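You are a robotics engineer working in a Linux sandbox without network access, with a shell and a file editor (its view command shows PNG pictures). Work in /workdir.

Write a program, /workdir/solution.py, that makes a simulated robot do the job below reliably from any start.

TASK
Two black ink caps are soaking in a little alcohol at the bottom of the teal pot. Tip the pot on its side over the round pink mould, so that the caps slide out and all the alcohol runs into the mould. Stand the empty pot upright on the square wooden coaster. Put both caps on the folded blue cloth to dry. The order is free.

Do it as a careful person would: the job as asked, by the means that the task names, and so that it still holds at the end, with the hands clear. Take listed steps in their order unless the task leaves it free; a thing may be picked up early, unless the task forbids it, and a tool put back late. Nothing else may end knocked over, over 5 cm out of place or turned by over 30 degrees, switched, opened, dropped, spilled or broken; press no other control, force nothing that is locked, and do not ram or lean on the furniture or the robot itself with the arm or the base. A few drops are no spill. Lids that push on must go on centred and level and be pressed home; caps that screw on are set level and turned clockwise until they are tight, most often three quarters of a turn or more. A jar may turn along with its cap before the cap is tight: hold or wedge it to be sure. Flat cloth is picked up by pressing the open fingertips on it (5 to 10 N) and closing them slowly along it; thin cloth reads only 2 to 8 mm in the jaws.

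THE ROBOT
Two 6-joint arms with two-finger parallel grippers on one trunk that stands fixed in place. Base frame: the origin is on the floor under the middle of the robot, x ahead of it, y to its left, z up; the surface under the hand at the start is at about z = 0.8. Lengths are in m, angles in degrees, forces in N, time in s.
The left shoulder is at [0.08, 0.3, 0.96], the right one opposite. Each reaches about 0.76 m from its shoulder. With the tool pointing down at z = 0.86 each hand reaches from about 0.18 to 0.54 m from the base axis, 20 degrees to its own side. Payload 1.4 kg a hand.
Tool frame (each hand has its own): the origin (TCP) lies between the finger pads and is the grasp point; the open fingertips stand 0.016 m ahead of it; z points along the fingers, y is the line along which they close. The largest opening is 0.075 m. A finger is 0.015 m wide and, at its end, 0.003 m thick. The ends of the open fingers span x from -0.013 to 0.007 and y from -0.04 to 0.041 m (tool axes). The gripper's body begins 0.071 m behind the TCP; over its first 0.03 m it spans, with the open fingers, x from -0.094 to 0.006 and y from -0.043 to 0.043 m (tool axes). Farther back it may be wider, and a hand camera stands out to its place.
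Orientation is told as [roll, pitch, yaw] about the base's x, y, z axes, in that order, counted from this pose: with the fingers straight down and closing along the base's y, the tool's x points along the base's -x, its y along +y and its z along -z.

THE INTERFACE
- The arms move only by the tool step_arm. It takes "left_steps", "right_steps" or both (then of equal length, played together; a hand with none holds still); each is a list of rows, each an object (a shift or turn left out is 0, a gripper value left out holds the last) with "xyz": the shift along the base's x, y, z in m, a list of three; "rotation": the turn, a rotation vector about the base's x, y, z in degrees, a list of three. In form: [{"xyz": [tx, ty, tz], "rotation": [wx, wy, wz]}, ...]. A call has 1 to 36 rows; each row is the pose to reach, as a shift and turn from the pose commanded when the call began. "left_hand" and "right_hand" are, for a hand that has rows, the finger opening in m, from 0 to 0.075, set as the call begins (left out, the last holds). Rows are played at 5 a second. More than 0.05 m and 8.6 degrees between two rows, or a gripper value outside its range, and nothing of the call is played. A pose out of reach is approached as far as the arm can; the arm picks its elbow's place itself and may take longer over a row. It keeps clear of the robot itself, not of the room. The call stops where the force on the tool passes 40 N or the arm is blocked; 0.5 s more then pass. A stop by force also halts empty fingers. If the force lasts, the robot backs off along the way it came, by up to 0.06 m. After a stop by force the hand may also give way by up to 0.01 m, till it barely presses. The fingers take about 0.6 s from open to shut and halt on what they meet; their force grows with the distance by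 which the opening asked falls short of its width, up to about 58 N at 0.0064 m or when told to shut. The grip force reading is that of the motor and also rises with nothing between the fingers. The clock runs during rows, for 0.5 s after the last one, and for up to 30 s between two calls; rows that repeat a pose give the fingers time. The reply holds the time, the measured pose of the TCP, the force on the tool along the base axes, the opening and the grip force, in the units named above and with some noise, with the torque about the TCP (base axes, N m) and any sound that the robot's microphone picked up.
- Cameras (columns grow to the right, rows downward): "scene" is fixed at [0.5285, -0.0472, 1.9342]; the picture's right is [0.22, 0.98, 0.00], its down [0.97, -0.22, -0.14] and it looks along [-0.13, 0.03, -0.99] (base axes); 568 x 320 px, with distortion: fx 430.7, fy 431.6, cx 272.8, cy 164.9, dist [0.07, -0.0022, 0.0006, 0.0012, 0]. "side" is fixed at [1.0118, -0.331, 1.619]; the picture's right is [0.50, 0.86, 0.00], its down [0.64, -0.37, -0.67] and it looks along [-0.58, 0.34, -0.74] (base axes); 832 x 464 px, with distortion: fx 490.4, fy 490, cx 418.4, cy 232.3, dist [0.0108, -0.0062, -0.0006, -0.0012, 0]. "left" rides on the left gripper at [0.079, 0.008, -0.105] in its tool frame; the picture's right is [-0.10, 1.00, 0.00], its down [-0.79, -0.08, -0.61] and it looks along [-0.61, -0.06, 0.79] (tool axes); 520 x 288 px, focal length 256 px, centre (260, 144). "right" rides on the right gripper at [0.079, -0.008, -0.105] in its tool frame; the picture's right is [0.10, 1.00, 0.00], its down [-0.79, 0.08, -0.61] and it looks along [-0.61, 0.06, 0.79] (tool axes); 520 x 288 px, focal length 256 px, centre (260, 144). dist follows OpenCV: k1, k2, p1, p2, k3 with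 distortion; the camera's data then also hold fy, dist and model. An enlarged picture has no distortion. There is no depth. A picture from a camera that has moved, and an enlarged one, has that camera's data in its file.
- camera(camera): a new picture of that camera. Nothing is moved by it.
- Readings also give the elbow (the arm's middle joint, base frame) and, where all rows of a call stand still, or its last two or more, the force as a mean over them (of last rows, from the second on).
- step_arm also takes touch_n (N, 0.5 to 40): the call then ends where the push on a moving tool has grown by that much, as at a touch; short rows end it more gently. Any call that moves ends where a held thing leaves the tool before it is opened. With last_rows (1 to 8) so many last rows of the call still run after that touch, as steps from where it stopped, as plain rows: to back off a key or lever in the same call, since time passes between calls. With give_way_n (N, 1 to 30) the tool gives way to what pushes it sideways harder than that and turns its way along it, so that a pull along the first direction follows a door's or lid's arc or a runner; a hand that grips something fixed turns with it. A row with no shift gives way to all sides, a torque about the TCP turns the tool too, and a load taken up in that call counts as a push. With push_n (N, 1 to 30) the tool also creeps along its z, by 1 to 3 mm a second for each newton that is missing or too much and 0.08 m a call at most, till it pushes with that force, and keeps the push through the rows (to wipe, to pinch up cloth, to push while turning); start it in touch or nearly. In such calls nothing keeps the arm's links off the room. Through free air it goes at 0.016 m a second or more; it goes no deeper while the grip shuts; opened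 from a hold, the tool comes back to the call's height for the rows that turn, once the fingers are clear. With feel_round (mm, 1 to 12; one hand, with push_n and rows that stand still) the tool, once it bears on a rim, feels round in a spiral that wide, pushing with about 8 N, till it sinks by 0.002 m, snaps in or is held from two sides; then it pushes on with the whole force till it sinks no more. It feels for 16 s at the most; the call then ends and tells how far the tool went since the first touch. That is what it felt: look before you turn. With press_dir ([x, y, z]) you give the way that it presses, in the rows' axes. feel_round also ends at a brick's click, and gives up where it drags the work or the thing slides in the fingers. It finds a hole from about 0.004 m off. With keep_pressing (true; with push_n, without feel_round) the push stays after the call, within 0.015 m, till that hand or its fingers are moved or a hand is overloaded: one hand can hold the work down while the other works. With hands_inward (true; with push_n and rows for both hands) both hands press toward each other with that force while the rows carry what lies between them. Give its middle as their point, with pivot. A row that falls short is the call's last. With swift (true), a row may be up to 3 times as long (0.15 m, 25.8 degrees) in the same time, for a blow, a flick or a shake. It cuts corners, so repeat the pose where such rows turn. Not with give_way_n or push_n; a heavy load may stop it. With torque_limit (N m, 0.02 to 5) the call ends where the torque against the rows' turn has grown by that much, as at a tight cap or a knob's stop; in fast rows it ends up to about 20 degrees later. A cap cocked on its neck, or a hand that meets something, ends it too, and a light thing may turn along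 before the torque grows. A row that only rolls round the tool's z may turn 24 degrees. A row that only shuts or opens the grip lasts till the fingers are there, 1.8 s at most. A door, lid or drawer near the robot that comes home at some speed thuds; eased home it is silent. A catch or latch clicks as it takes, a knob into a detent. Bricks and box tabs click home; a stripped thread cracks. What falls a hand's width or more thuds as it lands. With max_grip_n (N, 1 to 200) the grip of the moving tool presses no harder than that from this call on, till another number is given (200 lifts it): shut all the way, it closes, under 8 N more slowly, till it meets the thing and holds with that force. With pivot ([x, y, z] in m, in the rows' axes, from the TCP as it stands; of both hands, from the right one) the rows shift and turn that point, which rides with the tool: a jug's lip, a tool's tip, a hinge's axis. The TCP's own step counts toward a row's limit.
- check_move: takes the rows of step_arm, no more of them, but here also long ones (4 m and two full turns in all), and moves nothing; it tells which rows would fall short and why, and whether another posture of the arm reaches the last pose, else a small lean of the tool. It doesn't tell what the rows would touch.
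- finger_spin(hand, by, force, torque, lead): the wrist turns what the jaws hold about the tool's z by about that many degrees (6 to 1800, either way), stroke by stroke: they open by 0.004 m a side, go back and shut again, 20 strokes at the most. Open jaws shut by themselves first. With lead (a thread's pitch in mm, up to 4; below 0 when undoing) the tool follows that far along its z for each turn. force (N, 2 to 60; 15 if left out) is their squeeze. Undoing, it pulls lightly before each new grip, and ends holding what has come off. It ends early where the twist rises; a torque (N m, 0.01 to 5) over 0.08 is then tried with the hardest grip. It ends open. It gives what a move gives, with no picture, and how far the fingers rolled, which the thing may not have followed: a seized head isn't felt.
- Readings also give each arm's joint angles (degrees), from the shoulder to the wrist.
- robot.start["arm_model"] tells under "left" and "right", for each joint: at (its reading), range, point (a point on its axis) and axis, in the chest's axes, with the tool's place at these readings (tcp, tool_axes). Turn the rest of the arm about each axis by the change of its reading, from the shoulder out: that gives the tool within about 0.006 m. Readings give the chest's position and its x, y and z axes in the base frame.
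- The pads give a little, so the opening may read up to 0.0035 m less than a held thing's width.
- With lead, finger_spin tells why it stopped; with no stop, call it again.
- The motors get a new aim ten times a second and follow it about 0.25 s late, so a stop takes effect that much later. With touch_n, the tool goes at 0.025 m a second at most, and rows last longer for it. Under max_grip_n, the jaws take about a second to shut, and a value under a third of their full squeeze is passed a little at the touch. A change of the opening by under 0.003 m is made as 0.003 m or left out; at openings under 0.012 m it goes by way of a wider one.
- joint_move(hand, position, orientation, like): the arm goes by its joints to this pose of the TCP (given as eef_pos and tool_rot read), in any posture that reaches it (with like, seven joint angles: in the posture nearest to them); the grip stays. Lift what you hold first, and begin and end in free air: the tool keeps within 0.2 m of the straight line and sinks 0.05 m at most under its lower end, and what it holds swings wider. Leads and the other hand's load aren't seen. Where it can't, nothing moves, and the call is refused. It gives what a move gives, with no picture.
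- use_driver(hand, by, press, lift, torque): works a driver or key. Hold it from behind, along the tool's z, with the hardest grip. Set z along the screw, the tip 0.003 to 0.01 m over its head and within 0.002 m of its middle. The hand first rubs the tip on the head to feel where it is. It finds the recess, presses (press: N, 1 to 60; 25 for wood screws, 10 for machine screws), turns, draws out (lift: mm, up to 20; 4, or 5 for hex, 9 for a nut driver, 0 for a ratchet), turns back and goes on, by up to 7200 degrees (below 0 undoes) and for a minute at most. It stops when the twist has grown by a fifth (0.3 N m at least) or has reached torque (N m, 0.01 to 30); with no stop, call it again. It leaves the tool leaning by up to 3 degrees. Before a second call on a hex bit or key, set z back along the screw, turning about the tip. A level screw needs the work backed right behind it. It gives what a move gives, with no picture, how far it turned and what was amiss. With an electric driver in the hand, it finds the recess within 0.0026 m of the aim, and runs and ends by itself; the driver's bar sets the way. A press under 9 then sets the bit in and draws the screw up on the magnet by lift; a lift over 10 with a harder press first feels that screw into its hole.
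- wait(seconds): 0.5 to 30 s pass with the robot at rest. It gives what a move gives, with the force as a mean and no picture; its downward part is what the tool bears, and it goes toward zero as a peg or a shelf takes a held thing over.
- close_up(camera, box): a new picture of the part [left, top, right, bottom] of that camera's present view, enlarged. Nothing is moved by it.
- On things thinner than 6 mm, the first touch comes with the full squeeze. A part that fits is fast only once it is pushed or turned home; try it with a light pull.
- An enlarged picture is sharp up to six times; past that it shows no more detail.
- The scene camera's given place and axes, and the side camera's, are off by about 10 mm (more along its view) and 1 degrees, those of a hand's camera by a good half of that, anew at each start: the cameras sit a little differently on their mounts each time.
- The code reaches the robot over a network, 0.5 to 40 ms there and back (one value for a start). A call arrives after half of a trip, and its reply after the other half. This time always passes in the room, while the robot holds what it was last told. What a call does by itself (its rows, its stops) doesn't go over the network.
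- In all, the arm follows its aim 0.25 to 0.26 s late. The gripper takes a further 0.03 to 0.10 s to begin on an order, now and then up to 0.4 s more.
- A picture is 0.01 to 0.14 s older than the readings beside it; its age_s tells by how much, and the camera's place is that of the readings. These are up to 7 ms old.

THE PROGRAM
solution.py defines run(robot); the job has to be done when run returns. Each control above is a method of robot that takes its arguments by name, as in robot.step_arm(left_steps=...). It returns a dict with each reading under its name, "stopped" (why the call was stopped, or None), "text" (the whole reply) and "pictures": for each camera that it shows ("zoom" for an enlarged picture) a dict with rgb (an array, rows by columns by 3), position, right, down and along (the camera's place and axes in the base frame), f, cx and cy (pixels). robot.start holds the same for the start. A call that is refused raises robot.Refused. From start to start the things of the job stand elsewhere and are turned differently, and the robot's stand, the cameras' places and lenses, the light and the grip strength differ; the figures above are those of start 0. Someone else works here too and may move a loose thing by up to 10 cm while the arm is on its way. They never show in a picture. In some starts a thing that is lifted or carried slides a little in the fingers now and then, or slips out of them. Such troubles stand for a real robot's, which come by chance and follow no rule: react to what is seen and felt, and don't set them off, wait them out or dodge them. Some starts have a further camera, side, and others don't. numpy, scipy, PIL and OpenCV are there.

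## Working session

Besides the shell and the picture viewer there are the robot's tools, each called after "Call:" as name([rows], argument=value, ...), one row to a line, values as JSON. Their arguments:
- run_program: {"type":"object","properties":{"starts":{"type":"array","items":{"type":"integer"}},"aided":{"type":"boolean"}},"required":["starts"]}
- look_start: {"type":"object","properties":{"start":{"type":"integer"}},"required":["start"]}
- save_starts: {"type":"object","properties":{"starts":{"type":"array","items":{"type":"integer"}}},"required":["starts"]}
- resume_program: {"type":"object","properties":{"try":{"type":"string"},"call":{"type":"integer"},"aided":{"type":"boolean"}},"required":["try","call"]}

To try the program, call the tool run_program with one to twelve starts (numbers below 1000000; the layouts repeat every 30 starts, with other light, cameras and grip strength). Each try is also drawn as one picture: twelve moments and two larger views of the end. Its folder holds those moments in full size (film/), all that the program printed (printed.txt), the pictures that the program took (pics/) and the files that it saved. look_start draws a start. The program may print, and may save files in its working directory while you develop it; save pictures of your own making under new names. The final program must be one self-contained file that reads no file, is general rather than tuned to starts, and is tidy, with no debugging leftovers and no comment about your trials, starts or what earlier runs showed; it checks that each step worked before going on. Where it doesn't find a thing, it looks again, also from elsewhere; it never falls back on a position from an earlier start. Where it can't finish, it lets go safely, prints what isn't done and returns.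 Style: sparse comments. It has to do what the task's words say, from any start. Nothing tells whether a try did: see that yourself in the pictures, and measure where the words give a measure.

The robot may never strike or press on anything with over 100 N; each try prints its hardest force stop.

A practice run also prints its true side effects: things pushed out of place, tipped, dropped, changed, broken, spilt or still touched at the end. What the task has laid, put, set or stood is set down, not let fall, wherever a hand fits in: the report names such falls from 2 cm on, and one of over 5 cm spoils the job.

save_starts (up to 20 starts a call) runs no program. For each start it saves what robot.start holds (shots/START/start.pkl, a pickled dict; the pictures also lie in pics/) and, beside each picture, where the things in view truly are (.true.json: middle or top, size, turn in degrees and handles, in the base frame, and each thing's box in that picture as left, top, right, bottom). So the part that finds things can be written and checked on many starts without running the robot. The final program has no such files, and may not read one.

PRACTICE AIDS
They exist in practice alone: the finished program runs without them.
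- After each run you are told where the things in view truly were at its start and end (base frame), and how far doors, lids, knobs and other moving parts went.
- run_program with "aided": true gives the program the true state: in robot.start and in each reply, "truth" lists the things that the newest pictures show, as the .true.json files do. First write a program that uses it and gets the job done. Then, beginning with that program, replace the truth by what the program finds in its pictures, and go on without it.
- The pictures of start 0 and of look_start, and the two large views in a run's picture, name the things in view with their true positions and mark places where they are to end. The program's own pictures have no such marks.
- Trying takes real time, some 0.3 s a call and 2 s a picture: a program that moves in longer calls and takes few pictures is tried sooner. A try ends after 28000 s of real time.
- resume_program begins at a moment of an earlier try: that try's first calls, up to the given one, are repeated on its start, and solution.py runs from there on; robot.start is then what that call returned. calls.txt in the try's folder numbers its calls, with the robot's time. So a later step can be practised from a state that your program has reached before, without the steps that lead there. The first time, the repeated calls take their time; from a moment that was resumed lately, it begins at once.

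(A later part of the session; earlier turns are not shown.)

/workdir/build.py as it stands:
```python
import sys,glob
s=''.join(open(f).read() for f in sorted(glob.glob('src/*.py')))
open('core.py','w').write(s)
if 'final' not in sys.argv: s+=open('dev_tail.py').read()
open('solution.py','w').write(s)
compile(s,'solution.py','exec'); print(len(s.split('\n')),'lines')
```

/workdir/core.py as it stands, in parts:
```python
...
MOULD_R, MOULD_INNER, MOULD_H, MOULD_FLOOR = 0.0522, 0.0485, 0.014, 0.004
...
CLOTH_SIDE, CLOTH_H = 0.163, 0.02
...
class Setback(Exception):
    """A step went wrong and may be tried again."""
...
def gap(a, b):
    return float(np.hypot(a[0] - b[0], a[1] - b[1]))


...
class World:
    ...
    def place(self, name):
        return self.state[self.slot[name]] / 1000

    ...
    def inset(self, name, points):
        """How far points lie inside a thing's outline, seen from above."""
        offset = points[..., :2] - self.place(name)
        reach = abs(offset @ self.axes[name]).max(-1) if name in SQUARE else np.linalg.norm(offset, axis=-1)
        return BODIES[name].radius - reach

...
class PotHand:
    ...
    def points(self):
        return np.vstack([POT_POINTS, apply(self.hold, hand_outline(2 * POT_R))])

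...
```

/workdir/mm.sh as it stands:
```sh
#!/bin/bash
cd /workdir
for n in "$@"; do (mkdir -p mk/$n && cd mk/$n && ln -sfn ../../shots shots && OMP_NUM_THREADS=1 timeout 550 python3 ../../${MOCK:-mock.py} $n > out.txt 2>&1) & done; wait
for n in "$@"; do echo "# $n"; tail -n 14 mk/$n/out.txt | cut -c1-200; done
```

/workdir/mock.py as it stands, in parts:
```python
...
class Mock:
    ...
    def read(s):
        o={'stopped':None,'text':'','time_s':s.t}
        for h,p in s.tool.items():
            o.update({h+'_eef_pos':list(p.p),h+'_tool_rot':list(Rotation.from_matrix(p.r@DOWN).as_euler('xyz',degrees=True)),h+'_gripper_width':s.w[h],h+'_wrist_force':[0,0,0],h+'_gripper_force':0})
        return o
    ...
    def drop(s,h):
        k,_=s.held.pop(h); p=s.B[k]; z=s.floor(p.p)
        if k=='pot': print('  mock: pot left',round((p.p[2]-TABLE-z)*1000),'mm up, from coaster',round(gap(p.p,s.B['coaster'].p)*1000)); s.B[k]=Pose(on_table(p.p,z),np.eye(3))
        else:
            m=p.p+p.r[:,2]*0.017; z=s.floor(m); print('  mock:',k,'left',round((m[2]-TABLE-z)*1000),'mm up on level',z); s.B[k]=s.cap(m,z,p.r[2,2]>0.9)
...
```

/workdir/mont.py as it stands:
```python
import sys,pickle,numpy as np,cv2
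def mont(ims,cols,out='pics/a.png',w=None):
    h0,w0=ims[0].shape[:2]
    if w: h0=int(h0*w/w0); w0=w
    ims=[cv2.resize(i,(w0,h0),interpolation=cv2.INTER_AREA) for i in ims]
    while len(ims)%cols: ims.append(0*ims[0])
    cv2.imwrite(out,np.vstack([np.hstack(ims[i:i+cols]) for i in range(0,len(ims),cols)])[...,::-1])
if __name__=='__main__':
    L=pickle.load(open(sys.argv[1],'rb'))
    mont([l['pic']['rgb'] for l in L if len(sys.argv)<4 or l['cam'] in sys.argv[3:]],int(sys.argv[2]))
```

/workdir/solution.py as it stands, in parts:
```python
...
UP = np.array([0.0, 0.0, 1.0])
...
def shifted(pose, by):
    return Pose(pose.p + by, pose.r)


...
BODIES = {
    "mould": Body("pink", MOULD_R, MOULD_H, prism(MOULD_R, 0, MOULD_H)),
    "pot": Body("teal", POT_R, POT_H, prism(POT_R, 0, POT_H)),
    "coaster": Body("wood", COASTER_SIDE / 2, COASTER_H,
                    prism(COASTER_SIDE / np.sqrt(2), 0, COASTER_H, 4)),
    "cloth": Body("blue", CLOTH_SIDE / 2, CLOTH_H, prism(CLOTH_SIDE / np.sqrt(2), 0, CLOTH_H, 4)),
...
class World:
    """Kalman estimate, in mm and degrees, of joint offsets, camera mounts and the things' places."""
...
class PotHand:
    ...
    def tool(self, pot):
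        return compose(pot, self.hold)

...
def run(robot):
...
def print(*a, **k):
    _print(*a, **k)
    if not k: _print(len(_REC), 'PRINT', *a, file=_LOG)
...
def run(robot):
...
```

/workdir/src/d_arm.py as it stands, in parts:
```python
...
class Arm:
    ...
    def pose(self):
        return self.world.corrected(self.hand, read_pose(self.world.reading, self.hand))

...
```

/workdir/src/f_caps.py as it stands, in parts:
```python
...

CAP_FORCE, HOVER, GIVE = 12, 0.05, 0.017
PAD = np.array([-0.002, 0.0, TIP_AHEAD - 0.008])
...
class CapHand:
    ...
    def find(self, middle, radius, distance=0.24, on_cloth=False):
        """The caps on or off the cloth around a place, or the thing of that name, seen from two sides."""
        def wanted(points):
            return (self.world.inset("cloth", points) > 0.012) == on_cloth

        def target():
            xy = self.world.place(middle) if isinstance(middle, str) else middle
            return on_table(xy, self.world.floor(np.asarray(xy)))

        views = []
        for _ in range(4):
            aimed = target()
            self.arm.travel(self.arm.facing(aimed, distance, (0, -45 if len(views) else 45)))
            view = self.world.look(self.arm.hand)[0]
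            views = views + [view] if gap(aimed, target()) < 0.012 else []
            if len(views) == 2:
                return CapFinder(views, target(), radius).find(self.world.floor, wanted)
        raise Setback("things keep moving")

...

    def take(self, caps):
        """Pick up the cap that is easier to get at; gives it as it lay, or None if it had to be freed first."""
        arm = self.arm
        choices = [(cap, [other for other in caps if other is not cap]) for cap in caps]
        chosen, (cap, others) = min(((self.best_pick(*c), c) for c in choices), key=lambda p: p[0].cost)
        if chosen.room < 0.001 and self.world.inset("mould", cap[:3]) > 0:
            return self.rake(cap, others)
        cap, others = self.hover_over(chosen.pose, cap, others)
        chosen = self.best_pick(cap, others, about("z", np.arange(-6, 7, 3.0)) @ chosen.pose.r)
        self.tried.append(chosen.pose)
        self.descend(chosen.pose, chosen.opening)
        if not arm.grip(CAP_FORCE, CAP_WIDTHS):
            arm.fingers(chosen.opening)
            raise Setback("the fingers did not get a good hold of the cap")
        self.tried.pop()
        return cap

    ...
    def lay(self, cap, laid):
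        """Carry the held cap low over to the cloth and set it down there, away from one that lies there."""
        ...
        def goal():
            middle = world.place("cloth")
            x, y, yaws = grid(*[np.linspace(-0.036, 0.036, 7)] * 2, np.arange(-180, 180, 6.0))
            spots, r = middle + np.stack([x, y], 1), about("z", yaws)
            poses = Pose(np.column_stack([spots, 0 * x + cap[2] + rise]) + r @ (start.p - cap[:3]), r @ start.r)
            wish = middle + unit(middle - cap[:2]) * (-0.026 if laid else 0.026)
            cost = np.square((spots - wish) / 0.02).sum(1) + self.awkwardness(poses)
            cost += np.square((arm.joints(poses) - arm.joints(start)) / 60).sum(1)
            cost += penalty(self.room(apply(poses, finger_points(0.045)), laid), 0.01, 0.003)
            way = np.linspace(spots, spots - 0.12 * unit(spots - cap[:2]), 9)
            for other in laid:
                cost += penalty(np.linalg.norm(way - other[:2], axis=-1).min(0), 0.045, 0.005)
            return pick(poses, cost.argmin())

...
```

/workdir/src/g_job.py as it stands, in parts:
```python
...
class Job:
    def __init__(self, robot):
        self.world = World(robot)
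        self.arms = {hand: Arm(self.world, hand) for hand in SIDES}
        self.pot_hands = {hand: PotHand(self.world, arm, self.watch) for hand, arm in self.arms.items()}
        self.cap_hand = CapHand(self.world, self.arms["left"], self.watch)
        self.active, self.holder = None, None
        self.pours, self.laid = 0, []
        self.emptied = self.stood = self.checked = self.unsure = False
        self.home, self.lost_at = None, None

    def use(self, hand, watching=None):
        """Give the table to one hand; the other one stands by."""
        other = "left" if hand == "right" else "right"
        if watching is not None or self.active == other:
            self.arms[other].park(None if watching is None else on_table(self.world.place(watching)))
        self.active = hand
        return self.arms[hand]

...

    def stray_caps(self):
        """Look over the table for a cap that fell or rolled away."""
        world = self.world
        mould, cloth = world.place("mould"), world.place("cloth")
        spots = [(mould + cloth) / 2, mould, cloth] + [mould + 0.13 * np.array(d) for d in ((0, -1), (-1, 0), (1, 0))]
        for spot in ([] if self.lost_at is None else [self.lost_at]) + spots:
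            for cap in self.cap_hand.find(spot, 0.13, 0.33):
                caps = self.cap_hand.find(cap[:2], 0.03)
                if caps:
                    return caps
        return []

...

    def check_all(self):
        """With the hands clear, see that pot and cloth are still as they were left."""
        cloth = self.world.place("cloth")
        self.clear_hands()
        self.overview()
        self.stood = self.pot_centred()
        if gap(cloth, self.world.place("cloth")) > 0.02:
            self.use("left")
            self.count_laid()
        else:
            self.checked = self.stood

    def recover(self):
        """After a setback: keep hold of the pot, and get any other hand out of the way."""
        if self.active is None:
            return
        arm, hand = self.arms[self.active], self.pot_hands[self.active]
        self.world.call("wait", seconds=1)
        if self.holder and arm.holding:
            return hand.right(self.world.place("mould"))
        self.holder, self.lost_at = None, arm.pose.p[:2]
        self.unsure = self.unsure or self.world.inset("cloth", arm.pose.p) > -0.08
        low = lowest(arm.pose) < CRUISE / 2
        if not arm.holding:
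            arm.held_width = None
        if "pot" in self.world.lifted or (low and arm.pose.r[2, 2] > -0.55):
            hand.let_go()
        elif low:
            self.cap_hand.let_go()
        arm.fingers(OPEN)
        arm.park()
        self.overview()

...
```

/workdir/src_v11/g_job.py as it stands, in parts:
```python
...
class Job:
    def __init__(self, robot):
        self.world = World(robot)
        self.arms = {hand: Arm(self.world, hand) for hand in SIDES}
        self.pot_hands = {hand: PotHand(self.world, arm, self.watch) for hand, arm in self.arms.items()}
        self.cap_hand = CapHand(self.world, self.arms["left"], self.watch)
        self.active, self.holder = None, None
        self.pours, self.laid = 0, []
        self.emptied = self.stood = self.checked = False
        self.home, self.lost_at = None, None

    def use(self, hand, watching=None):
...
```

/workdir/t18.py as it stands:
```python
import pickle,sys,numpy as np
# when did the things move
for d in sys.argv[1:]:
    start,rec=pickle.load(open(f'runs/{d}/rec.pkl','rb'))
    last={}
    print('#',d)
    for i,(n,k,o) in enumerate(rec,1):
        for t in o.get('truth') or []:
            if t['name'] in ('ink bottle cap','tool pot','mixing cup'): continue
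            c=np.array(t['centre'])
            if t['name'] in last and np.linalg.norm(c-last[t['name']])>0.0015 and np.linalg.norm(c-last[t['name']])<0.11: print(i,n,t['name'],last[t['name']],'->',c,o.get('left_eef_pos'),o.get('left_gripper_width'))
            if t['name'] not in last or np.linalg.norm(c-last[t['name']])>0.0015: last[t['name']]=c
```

```bash
cd /workdir && cp -r src src_v16 && python3 - <<'E'
def sub(f,a,b):
    s=open(f).read(); assert s.count(a)==1,(f,a,s.count(a)); open(f,'w').write(s.replace(a,b))
sub('src/f_caps.py','''        """The caps on or off the cloth around a place, or the thing of that name, seen from two sides."""
        def wanted(points):
            return (self.world.inset("cloth", points) > 0.012) == on_cloth
''','''        """The caps that are or are not well on the cloth, around a place or a named thing, seen from two sides."""
        def wanted(points):
            return (np.linalg.norm(points[..., :2] - self.world.place("cloth"), axis=-1) < WELL_ON_CLOTH) == on_cloth
''')
sub('src/f_caps.py','CAP_FORCE, HOVER, GIVE = 12, 0.05, 0.017','CAP_FORCE, HOVER, GIVE, WELL_ON_CLOTH = 12, 0.05, 0.017, 0.06')
E
sed -n 1,200p mock.py
```

```text
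"""Crude stand-in robot for catching program errors offline."""
import pickle,json,sys
from core import *
class Mock:
    class Refused(Exception): pass
    def __init__(s,n,events=None):
        st=pickle.load(open(f'shots/{n}/start.pkl','rb')); s.pics=st['pictures']
        T={t['name']:t for c in('scene','side') for t in json.load(open(f'shots/{n}/pics/000_{c}.true.json'))['things']}
        N={'mould':'coaster mould','pot':'tool pot','coaster':'wooden coaster','cloth':'folded cleaning cloth'}
        s.B={k:Pose(on_table(T[v]['centre']),about('z',T[v]['yaw'])) for k,v in N.items()}
        s.tool={h:read_pose(st,h) for h in SIDES}; s.w={h:OPEN for h in SIDES}; s.held={}; s.t=0; s.n=0
        s.rng=np.random.default_rng(n); s.events=events; s.low=1; s.force={h:200 for h in SIDES}
        s.start={**s.read(),'pictures':s.pics}
    def read(s):
        o={'stopped':None,'text':'','time_s':s.t}
        for h,p in s.tool.items():
            o.update({h+'_eef_pos':list(p.p),h+'_tool_rot':list(Rotation.from_matrix(p.r@DOWN).as_euler('xyz',degrees=True)),h+'_gripper_width':s.w[h],h+'_wrist_force':[0,0,0],h+'_gripper_force':0})
        return o
    def wait(s,seconds): s.t+=seconds; return s.read()
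    def cap(s,xy,z,standing):
        r=about('z',s.rng.uniform(0,360))@about('y',0 if standing else 105)
        return Pose(on_table(xy,z+(0.017 if standing else 0.0096))-r[:,2]*0.017,r)
    def floor(s,p):
        for k,r,z in(('mould',.05,.004),('cloth',.09,.02),('coaster',.06,.012)):
            if gap(p,s.B[k].p)<r: return z
        return 0
    def drop(s,h):
        k,_=s.held.pop(h); p=s.B[k]; z=s.floor(p.p)
        if k=='pot': print('  mock: pot left',round((p.p[2]-TABLE-z)*1000),'mm up, from coaster',round(gap(p.p,s.B['coaster'].p)*1000)); s.B[k]=Pose(on_table(p.p,z),np.eye(3))
        else:
            m=p.p+p.r[:,2]*0.017; z=s.floor(m); print('  mock:',k,'left',round((m[2]-TABLE-z)*1000),'mm up on level',z); s.B[k]=s.cap(m,z,p.r[2,2]>0.9)
    def step_arm(s,**k):
        s.n+=1
        for h in SIDES:
            rows=k.get(h+'_steps')
            if not rows: continue
            assert len(rows)<=36
            if h+'_hand' in k:
                w=k[h+'_hand']; assert 0<=w<=0.075
                if h in s.held and w>s.w[h]: s.drop(h)
                if h not in s.held:
                    old,s.w[h]=s.w[h],w
                    for n,b in s.B.items():
                        if n!='pot' and n[:3]!='cap': continue
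                        q=apply(inverse(s.tool[h]),(b.p+b.r[:,2]*(0.058 if n=='pot' else 0.017))[None])[0]
                        d=0.067 if n=='pot' else 0.011 if b.r[2,2]>0.9 or old<0.026 else 0.033 if abs(b.r[:,2]@s.tool[h].r[:,1])>0.7 else 0.021
                        if w<d<old and abs(q[0])<0.02 and abs(q[1])<old/2 and abs(q[2])<0.025:
                            s.w[h]=d; s.held[h]=(n,compose(inverse(s.tool[h]),b)); break
            o=s.tool[h]; lp,lr=np.zeros(3),np.eye(3)
            for r in rows:
                p,R=np.array(r['xyz']),turn(r['rotation'])
                if np.linalg.norm(p-lp)>0.05 or np.linalg.norm(turn_vector(R@lr.T))>8.6: raise s.Refused('row too long')
                lp,lr=p,R; s.tool[h]=Pose(o.p+p,R@o.r); s.t+=0.2
                j=joints_for(s.tool[h],SIDES[h])
                if slack(j)<-1: print('  mock: out of reach',s.n,h,j.round())
                if lowest(s.tool[h],hand_outline(s.w[h]))<0: print('  mock: in table',s.n,h)
                if h in s.held:
                    n,rel=s.held[h]; s.B[n]=compose(s.tool[h],rel)
                    if n=='pot' and s.B[n].r[2,2]<-0.45 and 'cap0' not in s.B:
                        while True:
                            c=s.rng.uniform(-.036,.036,(2,2))
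                            if gap(*c)>0.03 and np.hypot(*c.T).max()<0.035: break
                        for i in(0,1): s.B[f'cap{i}']=s.cap(s.B['mould'].p[:2]+c[i],0.004,s.rng.random()<0.25)
        if s.events: s.events(s)
        return s.read()
    def camera(s,camera):
        c=dict(s.pics[camera]); c.pop('dist',None); c.pop('fy',None)
        if camera in SIDES:
            P=compose(s.tool[camera],compose(inverse(read_pose(s.start,camera)),Pose(np.array(c['position']),np.array([c['right'],c['down'],c['along']]).T)))
            c.update(position=P.p,right=P.r[:,0],down=P.r[:,1],along=P.r[:,2])
        P=Pose(np.array(c['position']),np.array([c['right'],c['down'],c['along']]).T); H,W=c['rgb'].shape[:2]
        im=np.full((2*H,2*W,3),(190,182,175),np.uint8)
        def draw(pts,col):
            q=(pts-P.p)@P.r
            if q[:,2].min()>0.01: cv2.fillConvexPoly(im,cv2.convexHull(((q[:,:2]/q[:,2:]*c['f']+[c['cx'],c['cy']])*32-8).astype(np.int32)),col,cv2.LINE_8,4)
        for n,col in(('cloth',(60,90,150)),('coaster',(170,130,80)),('mould',(165,115,135)),('pot',(55,100,98))): draw(apply(s.B[n],BODIES[n].points),col)
        for n in s.B:
            if n[:3]=='cap': draw(apply(s.B[n],prism(CAP_R,0,CAP_SKIRT)),(22,22,22)); draw(apply(s.B[n],prism(0.005,0,CAP_H)),(22,22,22))
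        if camera in SIDES:
            for g in(1,-1):
                w=s.w[camera]/2; draw(apply(s.tool[camera],np.array([(.006,w+.002,.016),(-.009,w,.016),(.007,w,-.06),(.007,w+.022,-.06),(-.095,w+.022,-.05)])*[1,g,1]),(40,40,40))
        c['rgb']=cv2.resize(im,(W,H),interpolation=cv2.INTER_AREA)
        return {'pictures':{camera:c}}
if __name__=='__main__':
    import solution
    for n in sys.argv[1:]: m=Mock(int(n)); solution.run(m); print('calls',m.n,'time',round(m.t))
```

```bash
cd /workdir && python3 - <<'E'
def sub(f,a,b):
    s=open(f).read(); assert s.count(a)==1,(f,a,s.count(a)); open(f,'w').write(s.replace(a,b))
sub('src/f_caps.py','''    def take(self, caps):''','''    def take(self, caps, laid):''')
sub('src/f_caps.py','''        choices = [(cap, [other for other in caps if other is not cap]) for cap in caps]''',
'''        choices = [(cap, [other for other in caps + laid if 0 < gap(other, cap) < 0.08]) for cap in caps]''')
sub('src/f_caps.py','np.linspace(-0.036, 0.036, 7)','np.linspace(-0.033, 0.033, 7)')
s=open('src/g_job.py').read()
a=s.index('    def stray_caps'); b=s.index('    def check_all')
s=s[:a]+'''    def stray_caps(self, spots):
        """Look around the spots for a cap that fell or rolled away."""
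        for spot in spots:
            for cap in self.cap_hand.find(spot, 0.13, 0.33):
                caps = self.cap_hand.find(cap[:2], 0.045)
                if caps:
                    return caps
        return []

    def count_laid(self):
        self.laid = self.cap_hand.find("cloth", CLOTH_SIDE / 2, 0.28, on_cloth=True)
        return len(self.laid)

    def move_cap(self):
        world, hand, caps = self.world, self.cap_hand, []
        self.use("left")
        if self.lost_at and world.inset("cloth", self.lost_at[0]) > -0.08:
            if self.count_laid() == 2:
                return
            caps = self.stray_caps(self.lost_at)
        caps = caps or hand.find("mould", MOULD_R)
        if not caps:
            if self.count_laid() == 2:
                return
            mould, cloth = world.place("mould"), world.place("cloth")
            around = [mould + 0.13 * np.array(way) for way in ((0, -1), (-1, 0), (1, 0))]
            caps = self.stray_caps(self.lost_at + [(mould + cloth) / 2, mould, cloth] + around)
        if caps:
            cap = hand.take(caps, self.laid)
            if cap is not None:
                hand.lay(cap, self.laid)
                self.lost_at = []
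                self.count_laid()
        elif self.pours < 3:
            self.emptied = False
        else:
            raise Setback("a cap is not to be found")

'''+s[b:]
open('src/g_job.py','w').write(s)
sub('src/g_job.py','''        self.emptied = self.stood = self.checked = self.unsure = False
        self.home, self.lost_at = None, None
''','''        self.emptied = self.stood = self.checked = False
        self.home, self.lost_at = None, []
''')
sub('src/g_job.py','''        self.holder, self.lost_at = None, arm.pose.p[:2]
        self.unsure = self.unsure or self.world.inset("cloth", arm.pose.p) > -0.08
''','''        self.holder, self.lost_at = None, [arm.pose.p[:2]]
''')
E
grep -n "lost_at\|unsure" src/g_job.py
```

```text
17:        self.home, self.lost_at = None, []
127:        if self.lost_at and world.inset("cloth", self.lost_at[0]) > -0.08:
130:            caps = self.stray_caps(self.lost_at)
137:            caps = self.stray_caps(self.lost_at + [(mould + cloth) / 2, mould, cloth] + around)
142:                self.lost_at = []
169:        self.holder, self.lost_at = None, [arm.pose.p[:2]]
```

```bash
cd /workdir && python3 build.py && cat > mock2.py <<'E'
import sys, os
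from mock import *
import solution as S
def mover(name, when, d):
    st={'done':False}
    def ev(m):
        if not st['done'] and when(m):
            st['done']=True; print('  EVENT',name,m.n); 
            for k in list(m.B):
                if k==name or (k[:3]=='cap' and name!='pot' and gap(m.B[k].p,m.B[name].p)<BODIES[name].radius and k not in [v[0] for v in m.held.values()]): 
                    if k!=name: m.B[k]=shifted(m.B[k],np.r_[d,0])
            m.B[name]=shifted(m.B[name],np.r_[d,0])
    return ev
def slipper(when):
    st={'done':False}
    def ev(m):
        for h in list(m.held):
            if not st['done'] and when(m,m.held[h][0]):
                st['done']=True; print('  EVENT slip',m.n); m.drop(h); m.w[h]=0.0
    return ev
held=lambda m,k:any(v[0][:3]==k for v in m.held.values())
near=lambda m,h,k,d:np.linalg.norm(m.tool[h].p-m.B[k].p-UP*0.05)<d
SC={
 'a':lambda:mover('pot',lambda m:near(m,'right','pot',0.07) and not m.held and m.tool['right'].r[2,2]>-0.6,[-0.07,-0.05]),
 'b':lambda:mover('pot',lambda m:near(m,'right','pot',0.03) and not m.held and m.tool['right'].r[2,2]>-0.6,[0.03,0.05]),
 'c':lambda:mover('coaster',lambda m:held(m,'pot') and 'cap0' in m.B and gap(m.B['pot'].p,m.B['coaster'].p)<0.1,[0.05,-0.08]),
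 'd':lambda:mover('cloth',lambda m:held(m,'cap') and gap(m.tool['left'].p,m.B['cloth'].p)<0.12,[-0.04,0.09]),
 'e':lambda:mover('mould',lambda m:'cap0' in m.B and near(m,'left','mould',0.06),[0.05,0.03]),
 'f':lambda:slipper(lambda m,k:k[:3]=='cap' and 0.06<gap(m.B[k].p,m.B['cloth'].p)<0.085),
 'g':lambda:slipper(lambda m,k:k[:3]=='cap' and gap(m.B[k].p,m.B['mould'].p)>0.075),
 'h':lambda:None,
 'i':lambda:mover('mould',lambda m:held(m,'pot') and m.B['pot'].r[2,2]<0.9,[0.05,0.05]),
 'j':lambda:slipper(lambda m,k:k=='pot' and 'cap0' in m.B and m.B[k].r[2,2]>0.99 and gap(m.B[k].p,m.B['mould'].p)>0.12),
}
c,n=sys.argv[1][0],int(sys.argv[1][1:])
m=Mock(n,SC[c]())
if c=='h': del m.pics['side']
S.run(m); print('calls',m.n,'time',round(m.t), 'caps from cloth',[round(gap(m.B[k].p,m.B['cloth'].p)*1000) for k in m.B if k[:3]=='cap'],'pot',round(gap(m.B['pot'].p,m.B['coaster'].p)*1000))
E
nproc; MOCK=mock2.py ./mm.sh a3 b5 c7 d9 e11 2>&1 | cut -c1-140
```

```text
1477 lines
2
# a3
  EVENT pot 14
Setback: the pot is not where it was.
  mock: pot left -4 mm up, from coaster 1
  mock: cap0 left 9 mm up on level 0.02
  mock: cap1 left 10 mm up on level 0.02
Done.
calls 141 time 264 caps from cloth [21, 25] pot 1
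# b5
  EVENT pot 17
Setback: the fingers missed the pot.
  mock: pot left -4 mm up, from coaster 0
  mock: cap1 left 9 mm up on level 0.02
  mock: cap0 left 17 mm up on level 0.02
Done.
calls 148 time 274 caps from cloth [35, 31] pot 0
# c7
  EVENT coaster 51
  mock: pot left -4 mm up, from coaster 3
  mock: cap1 left 17 mm up on level 0.02
  mock: cap0 left 9 mm up on level 0.02
Done.
calls 131 time 244 caps from cloth [45, 21] pot 3
# d9
  mock: pot left -4 mm up, from coaster 1
  EVENT cloth 86
  mock: cap0 left 9 mm up on level 0.02
  mock: cap1 left 10 mm up on level 0.02
Done.
calls 138 time 260 caps from cloth [24, 47] pot 1
# e11
  mock: pot left -4 mm up, from coaster 0
  EVENT mould 69
Setback: the cap is not where it was.
  mock: cap0 left 16 mm up on level 0.02
  mock: cap1 left 17 mm up on level 0.02
Done.
calls 137 time 262 caps from cloth [22, 35] pot 0
```

```bash
cd /workdir && MOCK=mock2.py ./mm.sh f13 g14 h16 i17 j18 2>&1 | cut -c1-140
```

```text
# f13
  mock: pot left -4 mm up, from coaster 1
  mock: cap1 left 9 mm up on level 0.02
  mock: cap0 left 9 mm up on level 0.02
Done.
calls 133 time 254 caps from cloth [19, 12] pot 1
# g14
  mock: pot left -4 mm up, from coaster 2
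  EVENT slip 85
  mock: cap0 left 47 mm up on level 0
Setback: something slipped out of the left hand.
  mock: cap1 left 9 mm up on level 0.02
  mock: cap0 left 9 mm up on level 0.02
Done.
calls 168 time 329 caps from cloth [20, 33] pot 2
# h16
  mock: pot left -4 mm up, from coaster 1
  mock: cap0 left 9 mm up on level 0.02
  mock: cap1 left 9 mm up on level 0.02
Done.
calls 134 time 249 caps from cloth [30, 19] pot 1
# i17
  EVENT mould 27
  mock: pot left -4 mm up, from coaster 1
  mock: cap0 left 9 mm up on level 0.02
  mock: cap1 left 9 mm up on level 0.02
Done.
calls 139 time 246 caps from cloth [35, 42] pot 1
# j18
  EVENT slip 51
  mock: pot left 42 mm up, from coaster 51
Setback: something slipped out of the right hand.
  mock: pot left -4 mm up, from coaster 1
  mock: cap0 left 9 mm up on level 0.02
  mock: cap1 left 9 mm up on level 0.02
Done.
calls 146 time 269 caps from cloth [25, 46] pot 1
```

```bash
cd /workdir && python3 build.py && cat >> solution.py <<'E'

_init = World.__init__
def _noside(s, robot):
    robot.start['pictures'].pop('side', None); _init(s, robot)
World.__init__ = _noside
E
tail -5 solution.py
```

```text
1477 lines

_init = World.__init__
def _noside(s, robot):
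    robot.start['pictures'].pop('side', None); _init(s, robot)
World.__init__ = _noside
```

Call:
run_program(starts=[28,15,34,40], aided=true)

```text
start 28: the program ran to its end; ended at 469 s after 266 calls; force stops 0; side effects: none; picture: runs/017_start28/film.png
truly, at the start (base frame, m): tool pot middle [0.53, -0.1, 0.837], turned -90.0 degrees; coaster mould middle [0.522, 0.025, 0.807], turned -52.0 degrees; wooden coaster middle [0.525, -0.274, 0.806], turned 3.0 degrees; ink bottle cap middle [0.53, -0.113, 0.821], turned -90.0 degrees; folded cleaning cloth middle [0.476, 0.294, 0.81], turned 161.0 degrees; ink bottle cap middle [0.53, -0.087, 0.821], turned -90.0 degrees; mixing cup middle [0.665, 0.32, 0.833], turned -94.0 degrees; ink bottle cap middle [0.665, -0.396, 0.873], turned -86.0 degrees; white ink bottle middle [0.665, -0.396, 0.843], turned -86.0 degrees; mixing cup middle [0.675, 0.405, 0.833], turned -108.0 degrees; ink bottle cap middle [0.661, -0.451, 0.873], turned -71.0 degrees; teal ink bottle middle [0.661, -0.451, 0.843], turned -71.0 degrees; ink bottle cap middle [0.661, -0.508, 0.873], turned -70.0 degrees; blue ink bottle middle [0.661, -0.508, 0.843], turned -70.0 degrees; red ink bottle middle [0.747, -0.423, 0.843], turned -89.0 degrees; ink bottle cap middle [0.663, -0.569, 0.873], turned -89.0 degrees
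truly, at the end (base frame, m): tool pot middle [0.525, -0.277, 0.849], turned -103.0 degrees; coaster mould middle [0.522, 0.031, 0.807], turned -50.0 degrees; wooden coaster middle [0.525, -0.274, 0.806], turned 3.0 degrees; ink bottle cap middle [0.487, 0.315, 0.829], turned -98.0 degrees; folded cleaning cloth middle [0.476, 0.294, 0.81], turned 161.0 degrees; ink bottle cap middle [0.486, 0.262, 0.829], turned 83.0 degrees; ink bottle cap middle [0.661, -0.451, 0.873], turned -71.0 degrees; ink bottle cap middle [0.661, -0.508, 0.873], turned -70.0 degrees; ink bottle cap middle [0.665, -0.396, 0.873], turned -86.0 degrees; mixing cup middle [0.675, 0.405, 0.833], turned -108.0 degrees; teal ink bottle middle [0.661, -0.451, 0.843], turned -71.0 degrees; blue ink bottle middle [0.661, -0.508, 0.843], turned -70.0 degrees; mixing cup middle [0.665, 0.32, 0.833], turned -94.0 degrees; ink bottle cap middle [0.663, -0.569, 0.873], turned -89.0 degrees; white ink bottle middle [0.665, -0.396, 0.843], turned -86.0 degrees; sponge middle [0.67, 0.56, 0.816]
truly, parts that move: drive socket turns from 0 (shut) to 360 (open) degrees: 0 at the start, 0 to 0 on the way, 0 at the end; turner switch turns from -12 (shut) to 12 (open) degrees: -12 at the start, -12 to -12 on the way, -12 at the end
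Setback: something slipped out of the left hand.
Done.

start 15: the program ran to its end; ended at 385 s after 236 calls; force stops 0; side effects: none; picture: runs/017_start15/film.png
truly, at the start (base frame, m): tool pot middle [0.53, -0.05, 0.837], turned -90.0 degrees; coaster mould middle [0.433, 0.079, 0.807], turned 86.0 degrees; wooden coaster middle [0.495, -0.264, 0.806], turned 165.0 degrees; folded cleaning cloth middle [0.429, 0.283, 0.81], turned -90.0 degrees; ink bottle cap middle [0.53, -0.037, 0.821], turned -90.0 degrees; ink bottle cap middle [0.665, -0.346, 0.873], turned -86.0 degrees; white ink bottle middle [0.665, -0.346, 0.843], turned -86.0 degrees; mixing cup middle [0.665, 0.37, 0.833], turned -94.0 degrees; ink bottle cap middle [0.661, -0.401, 0.873], turned -71.0 degrees; teal ink bottle middle [0.661, -0.401, 0.843], turned -71.0 degrees; ink bottle cap middle [0.661, -0.458, 0.873], turned -70.0 degrees; blue ink bottle middle [0.661, -0.458, 0.843], turned -70.0 degrees; mixing cup middle [0.675, 0.455, 0.833], turned -108.0 degrees; ink bottle cap middle [0.663, -0.519, 0.873], turned -89.0 degrees; purple ink bottle middle [0.663, -0.519, 0.843], turned -89.0 degrees; red ink bottle middle [0.747, -0.373, 0.843], turned -89.0 degrees
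truly, at the end (base frame, m): tool pot middle [0.499, -0.266, 0.849], turned -115.0 degrees; coaster mould middle [0.433, 0.079, 0.807], turned 86.0 degrees; wooden coaster middle [0.495, -0.264, 0.806], turned 165.0 degrees; ink bottle cap middle [0.433, 0.305, 0.829], turned 90.0 degrees; folded cleaning cloth middle [0.429, 0.281, 0.81], turned -90.0 degrees; ink bottle cap middle [0.43, 0.248, 0.829], turned -93.0 degrees; ink bottle cap middle [0.661, -0.458, 0.873], turned -70.0 degrees; ink bottle cap middle [0.661, -0.401, 0.873], turned -71.0 degrees; ink bottle cap middle [0.663, -0.519, 0.873], turned -89.0 degrees; blue ink bottle middle [0.661, -0.458, 0.843], turned -70.0 degrees; teal ink bottle middle [0.661, -0.401, 0.843], turned -71.0 degrees; ink bottle cap middle [0.665, -0.346, 0.873], turned -86.0 degrees; ink bottle cap middle [0.662, -0.576, 0.873], turned -106.0 degrees; mixing cup middle [0.665, 0.37, 0.833], turned -94.0 degrees; purple ink bottle middle [0.663, -0.519, 0.843], turned -89.0 degrees; mixing cup middle [0.675, 0.455, 0.833], turned -108.0 degrees
truly, parts that move: drive socket turns from 0 (shut) to 360 (open) degrees: 0 at the start, 0 to 0 on the way, 0 at the end; turner switch turns from -12 (shut) to 12 (open) degrees: -12 at the start, -12 to -12 on the way, -12 at the end
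Done.

start 34: the program ran to its end; ended at 377 s after 229 calls; force stops 0; side effects: none; picture: runs/017_start34/film.png
truly, at the start (base frame, m): tool pot middle [0.43, -0.05, 0.837], turned -90.0 degrees; coaster mould middle [0.385, 0.065, 0.807], turned -16.0 degrees; wooden coaster middle [0.382, -0.251, 0.806], turned -168.0 degrees; ink bottle cap middle [0.43, -0.063, 0.821], turned -90.0 degrees; folded cleaning cloth middle [0.354, 0.322, 0.81], turned -49.0 degrees; ink bottle cap middle [0.43, -0.037, 0.821], turned -90.0 degrees; ink bottle cap middle [0.565, -0.346, 0.873], turned -86.0 degrees; white ink bottle middle [0.565, -0.346, 0.843], turned -86.0 degrees; mixing cup middle [0.565, 0.37, 0.833], turned -94.0 degrees; ink bottle cap middle [0.561, -0.401, 0.873], turned -71.0 degrees; teal ink bottle middle [0.561, -0.401, 0.843], turned -71.0 degrees; ink bottle cap middle [0.561, -0.458, 0.873], turned -70.0 degrees; blue ink bottle middle [0.561, -0.458, 0.843], turned -70.0 degrees; mixing cup middle [0.575, 0.455, 0.833], turned -108.0 degrees; red ink bottle middle [0.647, -0.373, 0.843], turned -89.0 degrees; ink bottle cap middle [0.563, -0.519, 0.873], turned -89.0 degrees
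truly, at the end (base frame, m): tool pot middle [0.386, -0.248, 0.849], turned -79.0 degrees; coaster mould middle [0.385, 0.067, 0.807], turned -15.0 degrees; wooden coaster middle [0.382, -0.251, 0.806], turned -168.0 degrees; ink bottle cap middle [0.352, 0.341, 0.829], turned -58.0 degrees; folded cleaning cloth middle [0.354, 0.322, 0.81], turned -49.0 degrees; ink bottle cap middle [0.354, 0.289, 0.829], turned 158.0 degrees; ink bottle cap middle [0.561, -0.458, 0.873], turned -70.0 degrees; ink bottle cap middle [0.561, -0.401, 0.873], turned -71.0 degrees; ink bottle cap middle [0.563, -0.519, 0.873], turned -89.0 degrees; blue ink bottle middle [0.561, -0.458, 0.843], turned -70.0 degrees; ink bottle cap middle [0.565, -0.346, 0.873], turned -86.0 degrees; teal ink bottle middle [0.561, -0.401, 0.843], turned -71.0 degrees; ink bottle cap middle [0.562, -0.576, 0.873], turned -106.0 degrees; purple ink bottle middle [0.563, -0.519, 0.843], turned -89.0 degrees; white ink bottle middle [0.565, -0.346, 0.843], turned -86.0 degrees; mixing cup middle [0.575, 0.455, 0.833], turned -108.0 degrees
truly, parts that move: drive socket turns from 0 (shut) to 360 (open) degrees: 0 at the start, 0 to 0 on the way, 0 at the end; turner switch turns from -12 (shut) to 12 (open) degrees: -12 at the start, -12 to -12 on the way, -12 at the end
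Done.

start 40: the program ran to its end; ended at 396 s after 238 calls; force stops 0; side effects: none; picture: runs/017_start40/film.png
truly, at the start (base frame, m): tool pot middle [0.43, -0.1, 0.837], turned -90.0 degrees; coaster mould middle [0.414, 0.043, 0.807], turned -176.0 degrees; wooden coaster middle [0.436, -0.278, 0.806], turned -41.0 degrees; ink bottle cap middle [0.43, -0.113, 0.821], turned -90.0 degrees; folded cleaning cloth middle [0.406, 0.297, 0.81], turned -159.0 degrees; mixing cup middle [0.565, 0.32, 0.833], turned -94.0 degrees; ink bottle cap middle [0.565, -0.396, 0.873], turned -86.0 degrees; white ink bottle middle [0.565, -0.396, 0.843], turned -86.0 degrees; mixing cup middle [0.575, 0.405, 0.833], turned -108.0 degrees; ink bottle cap middle [0.561, -0.451, 0.873], turned -71.0 degrees; teal ink bottle middle [0.561, -0.451, 0.843], turned -71.0 degrees; ink bottle cap middle [0.561, -0.508, 0.873], turned -70.0 degrees; blue ink bottle middle [0.561, -0.508, 0.843], turned -70.0 degrees; red ink bottle middle [0.647, -0.423, 0.843], turned -89.0 degrees; ink bottle cap middle [0.646, -0.479, 0.873], turned -69.0 degrees; orange ink bottle middle [0.646, -0.479, 0.843], turned -69.0 degrees
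truly, at the end (base frame, m): tool pot middle [0.436, -0.273, 0.849], turned -127.0 degrees; coaster mould middle [0.414, 0.043, 0.807], turned -176.0 degrees; wooden coaster middle [0.436, -0.278, 0.806], turned -41.0 degrees; ink bottle cap middle [0.404, 0.261, 0.829], turned 96.0 degrees; folded cleaning cloth middle [0.406, 0.297, 0.81], turned -159.0 degrees; ink bottle cap middle [0.408, 0.318, 0.837], turned 62.0 degrees; ink bottle cap middle [0.561, -0.451, 0.873], turned -71.0 degrees; ink bottle cap middle [0.561, -0.508, 0.873], turned -70.0 degrees; mixing cup middle [0.575, 0.405, 0.833], turned -108.0 degrees; ink bottle cap middle [0.565, -0.396, 0.873], turned -86.0 degrees; teal ink bottle middle [0.561, -0.451, 0.843], turned -71.0 degrees; blue ink bottle middle [0.561, -0.508, 0.843], turned -70.0 degrees; mixing cup middle [0.565, 0.32, 0.833], turned -94.0 degrees; ink bottle cap middle [0.563, -0.569, 0.873], turned -89.0 degrees; white ink bottle middle [0.565, -0.396, 0.843], turned -86.0 degrees; sponge middle [0.57, 0.56, 0.816]
truly, parts that move: drive socket turns from 0 (shut) to 360 (open) degrees: 0 at the start, 0 to 0 on the way, 0 at the end; turner switch turns from -12 (shut) to 12 (open) degrees: -12 at the start, -12 to -12 on the way, -12 at the end
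Done.
```

```bash
cd /workdir && python3 t18.py 017_start28 017_start34 2>&1 | tail -12; grep -n "PRINT\|== cap\|grip\|SOUND\|caps \|pick cost\|hover" runs/017_start28/log.txt | cut -c1-190
```

```text
# 017_start28
207 step_arm coaster mould [0.522 0.025 0.807] -> [0.522 0.03  0.807] [0.5265, 0.0404, 0.8203] 0.0132
# 017_start34
203 step_arm coaster mould [0.385 0.065 0.807] -> [0.385 0.067 0.807] [0.3778, 0.0933, 0.8458] 0.0116
50:54 grip True 67.5 35.0
134:144 caps mould ['[553, 57, 813, 136, 105] true 105 d [13.4 11.8  0.1]', '[531, 20, 813, 134, 101] true 105 d [13.9 10.8 -0.4]'] of [[0.517, 0.009, 0.813], [0.54, 0.045, 0.813]]
135:144 == cap take 230.1
136:144 pick cost 11.8 room 4.4 open 0.047 [-36.  60.  55.  49.  42. -67.] zrow [-0.69, 0.0, -0.72]
137:144 pick cost 4.3 room 6.6 open 0.034 [-28.  43.  91.   3. -12.  12.] zrow [-0.69, 0.0, -0.72]
141:147 hover [530, 20, 813, 134, 101] true 105 d [12.9 11.3 -0.4]
142:147 pick cost 4.3 room 6.5 open 0.034 [-28.  43.  91.   3. -12.  12.] zrow [-0.69, 0.0, -0.72]
156:160 grip True 21.6 8.8
157:160 == cap lay 262.2
180:184 caps cloth ['[492, 325, 829, 172, 105] true 105 d [ 5.  10.4 -0.4]'] of [[0.487, 0.315, 0.829], [0.539, 0.045, 0.813]]
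186:191 caps mould ['[552, 57, 813, 136, 105] true 105 d [13.1 12.3  0.1]'] of [[0.487, 0.315, 0.829], [0.539, 0.045, 0.813]]
187:191 == cap take 322.6
188:191 pick cost 11.3 room 5.7 open 0.047 [-36.  67.  40.  64.  43. -77.] zrow [-0.69, 0.0, -0.72]
192:194 hover [546, 56, 813, 120, 105] true 105 d [ 7.1 10.8  0.1]
193:194 pick cost 10.6 room 6.3 open 0.047 [-36.  59.  55.  51.  42. -70.] zrow [-0.69, 0.0, -0.72]
207:207 grip True 13.2 12.1
208:207 == cap lay 352.8
211:209 PRINT Setback: something slipped out of the left hand.
225:224 caps mould ['[541, 72, 814, 130, 105] true 105 d [11.7 11.1  0.6]'] of [[0.487, 0.315, 0.829], [0.529, 0.061, 0.813]]
226:224 == cap take 393.7
227:224 pick cost 11.8 room 5.7 open 0.034 [-33.  67.  38.  61.  17.  20.] zrow [-0.14, 0.35, -0.92]
231:227 hover [540, 71, 814, 130, 105] true 105 d [10.7 10.1  0.6]
232:227 pick cost 11.6 room 6.4 open 0.034 [-33.  66.  38.  61.  17.  20.] zrow [-0.14, 0.35, -0.92]
244:238 grip True 20.5 16.1
245:238 == cap lay 421.6
270:263 caps cloth ['[493, 271, 827, 174, 105] true 105 d [ 6.8  9.1 -1.9]', '[494, 324, 828, 172, 105] true 105 d [ 6.8  9.1 -0.9]'] of [[0.487, 0.315, 0.829], [0.486, 0.262, 0.829]]
274:266 PRINT Done.
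```

```bash
cd /workdir && cat t19.py | head -30; python3 t19.py 017_start28 194 191 2>&1 | tail -3
```

```text
from replay import *
from mont import mont
ims=[]
want=[int(x) for x in sys.argv[2:]]
def cb(w,i,c,v,seen,T,o):
    if i in want:
        print(i,w.place('mould'),T[N['mould']]['centre'])
        ims.append(v.rgb); ims.append(np.dstack([(v.black*127+128).astype(np.uint8)]*3))
replay(sys.argv[1],cb)
mont(ims,2)
191 [0.5 0. ] [0.522, 0.025, 0.807]
194 [0.5 0. ] [0.522, 0.025, 0.807]
```

View /workdir/pics/a.png

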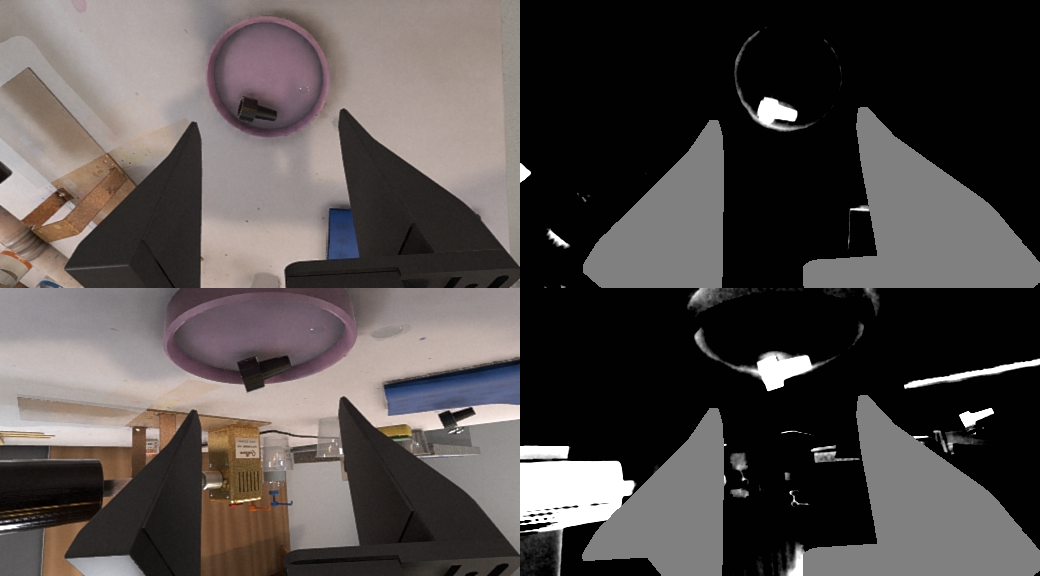

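```bash
cd /workdir && python3 - <<'E'
import glob,re,numpy as np
rows=[]
for f in sorted(glob.glob('runs/01[267]_start*/log.txt')):
    L=open(f).read().split('\n'); caps=[]
    for i,l in enumerate(L):
        if re.match(r'\d+ caps ',l):
            c=[np.array(eval(x),float) for x in re.findall(r"'(\[.*?\]) true",l)]
            if c: caps=c
        m=re.match(r'\d+ hover (\[.*?\])',l)
        if m:
            h=np.array(eval(m.group(1)),float); c=min(caps,key=lambda c:np.hypot(*(c-h)[:2]))
            z=eval(re.search(r'zrow (\[.*\])',L[i+1]).group(1)); op=re.search(r'open (\S+)',L[i+1]).group(1)
            g=next((x.split()[2:4] for x in L[i:i+25] if ' grip ' in x),None)
            rows.append((z[0],z[1],(h-c)[:2].tolist(),(h-c)[3],op,g,f[5:16]))
for r in sorted(rows,key=lambda r:r[0]): print(*r)
E
```

```text
-0.69 0.0 [-6.0, 0.0] 0.0 0.034 ['True', '21.3'] 012_start15
-0.69 0.17 [-4.0, 2.0] -2.0 0.034 ['True', '20.4'] 012_start16
-0.69 0.0 [-1.0, 0.0] 0.0 0.034 ['True', '21.5'] 012_start19
-0.69 0.09 [-1.0, 2.0] 0.0 0.034 ['True', '21.0'] 016_start24
-0.69 0.0 [-7.0, 0.0] 2.0 0.034 ['True', '21.2'] 016_start26
-0.69 0.0 [-1.0, 0.0] 0.0 0.034 ['True', '21.6'] 017_start28
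-0.69 0.0 [-6.0, -1.0] -16.0 0.047 ['True', '13.2'] 017_start28
-0.57 0.0 [0.0, 0.0] 0.0 0.034 ['True', '20.6'] 012_start13
-0.57 0.0 [3.0, 5.0] 12.0 0.047 ['True', '36.0'] 012_start15
-0.57 0.1 [-1.0, 0.0] -4.0 0.034 ['True', '22.9'] 012_start20
-0.57 0.0 [-2.0, 4.0] 0.0 0.034 ['True', '21.6'] 016_start12
-0.57 -0.2 [-3.0, 3.0] 0.0 0.034 ['True', '20.4'] 016_start22
-0.57 0.29 [-4.0, 2.0] 0.0 0.034 ['True', '20.6'] 016_start24
-0.57 0.0 [0.0, -1.0] 0.0 0.034 ['True', '21.7'] 016_start27
-0.44 0.32 [-3.0, -1.0] 4.0 0.034 ['True', '21.2'] 012_start13
-0.44 0.11 [1.0, 0.0] 0.0 0.034 ['True', '21.6'] 012_start17
-0.44 -0.32 [0.0, 3.0] 4.0 0.034 None 012_start19
-0.44 0.11 [0.0, 1.0] 0.0 0.034 ['True', '20.6'] 012_start20
-0.44 0.11 [-1.0, 3.0] 0.0 0.034 ['True', '20.4'] 016_start25
-0.44 -0.32 [-1.0, 2.0] -2.0 0.034 ['True', '23.8'] 016_start27
-0.44 0.0 [-1.0, 1.0] 0.0 0.034 ['True', '20.8'] 016_start28
-0.29 0.0 [-2.0, 3.0] -2.0 0.047 ['True', '35.7'] 012_start12
-0.29 0.0 [0.0, -1.0] 4.0 0.034 ['True', '21.6'] 012_start16
-0.29 0.12 [0.0, -1.0] 0.0 0.034 ['True', '20.7'] 012_start17
-0.29 0.0 [0.0, 2.0] -8.0 0.034 ['True', '21.8'] 012_start18
-0.29 0.0 [0.0, 1.0] 0.0 0.034 ['True', '21.7'] 012_start18
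-0.29 0.0 [-1.0, -1.0] 4.0 0.024 ['True', '10.1'] 016_start12
-0.29 0.0 [0.0, -2.0] 0.0 0.024 ['True', '11.6'] 016_start22
-0.29 0.12 [-1.0, -1.0] 2.0 0.034 ['True', '20.9'] 016_start26
-0.29 0.0 [2.0, -3.0] -2.0 0.034 ['True', '21.8'] 017_start34
-0.14 0.0 [0.0, -2.0] 0.0 0.034 ['True', '21.6'] 012_start14
-0.14 0.0 [-3.0, 0.0] -6.0 0.047 None 012_start15
-0.14 -0.24 [0.0, -1.0] 0.0 0.047 ['True', '33.7'] 012_start19
-0.14 0.0 [0.0, -2.0] -2.0 0.034 ['True', '21.8'] 016_start21
-0.14 0.0 [-1.0, -2.0] -2.0 0.034 ['True', '21.6'] 016_start23
-0.14 0.35 [-1.0, -1.0] 0.0 0.034 ['True', '20.5'] 017_start28
-0.14 0.0 [0.0, -1.0] 2.0 0.034 ['True', '21.6'] 017_start40
0.02 0.36 [0.0, 0.0] 2.0 0.034 ['True', '20.2'] 012_start14
0.02 0.0 [0.0, -2.0] 2.0 0.024 ['True', '10.3'] 016_start21
0.02 -0.24 [0.0, 1.0] 0.0 0.047 ['True', '36.1'] 016_start23
0.02 0.0 [-1.0, 0.0] 0.0 0.034 ['True', '20.8'] 016_start25
0.02 0.36 [-3.0, 0.0] 8.0 0.034 ['True', '21.5'] 016_start25
0.02 0.12 [1.0, 1.0] 0.0 0.024 ['True', '10.0'] 016_start28
0.02 0.0 [-1.0, -2.0] 0.0 0.047 ['True', '35.9'] 016_start29
0.02 0.0 [0.0, -2.0] 0.0 0.024 ['True', '10.2'] 016_start29
0.02 0.0 [0.0, -1.0] 0.0 0.024 ['True', '11.5'] 017_start15
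0.02 0.0 [-2.0, -2.0] 0.0 0.024 ['True', '11.9'] 017_start15
0.02 0.0 [0.0, -2.0] -8.0 0.024 ['True', '11.8'] 017_start40
0.17 0.0 [0.0, 1.0] 0.0 0.024 ['True', '10.8'] 012_start12
0.17 0.0 [0.0, -1.0] 0.0 0.024 ['True', '11.6'] 017_start34
```

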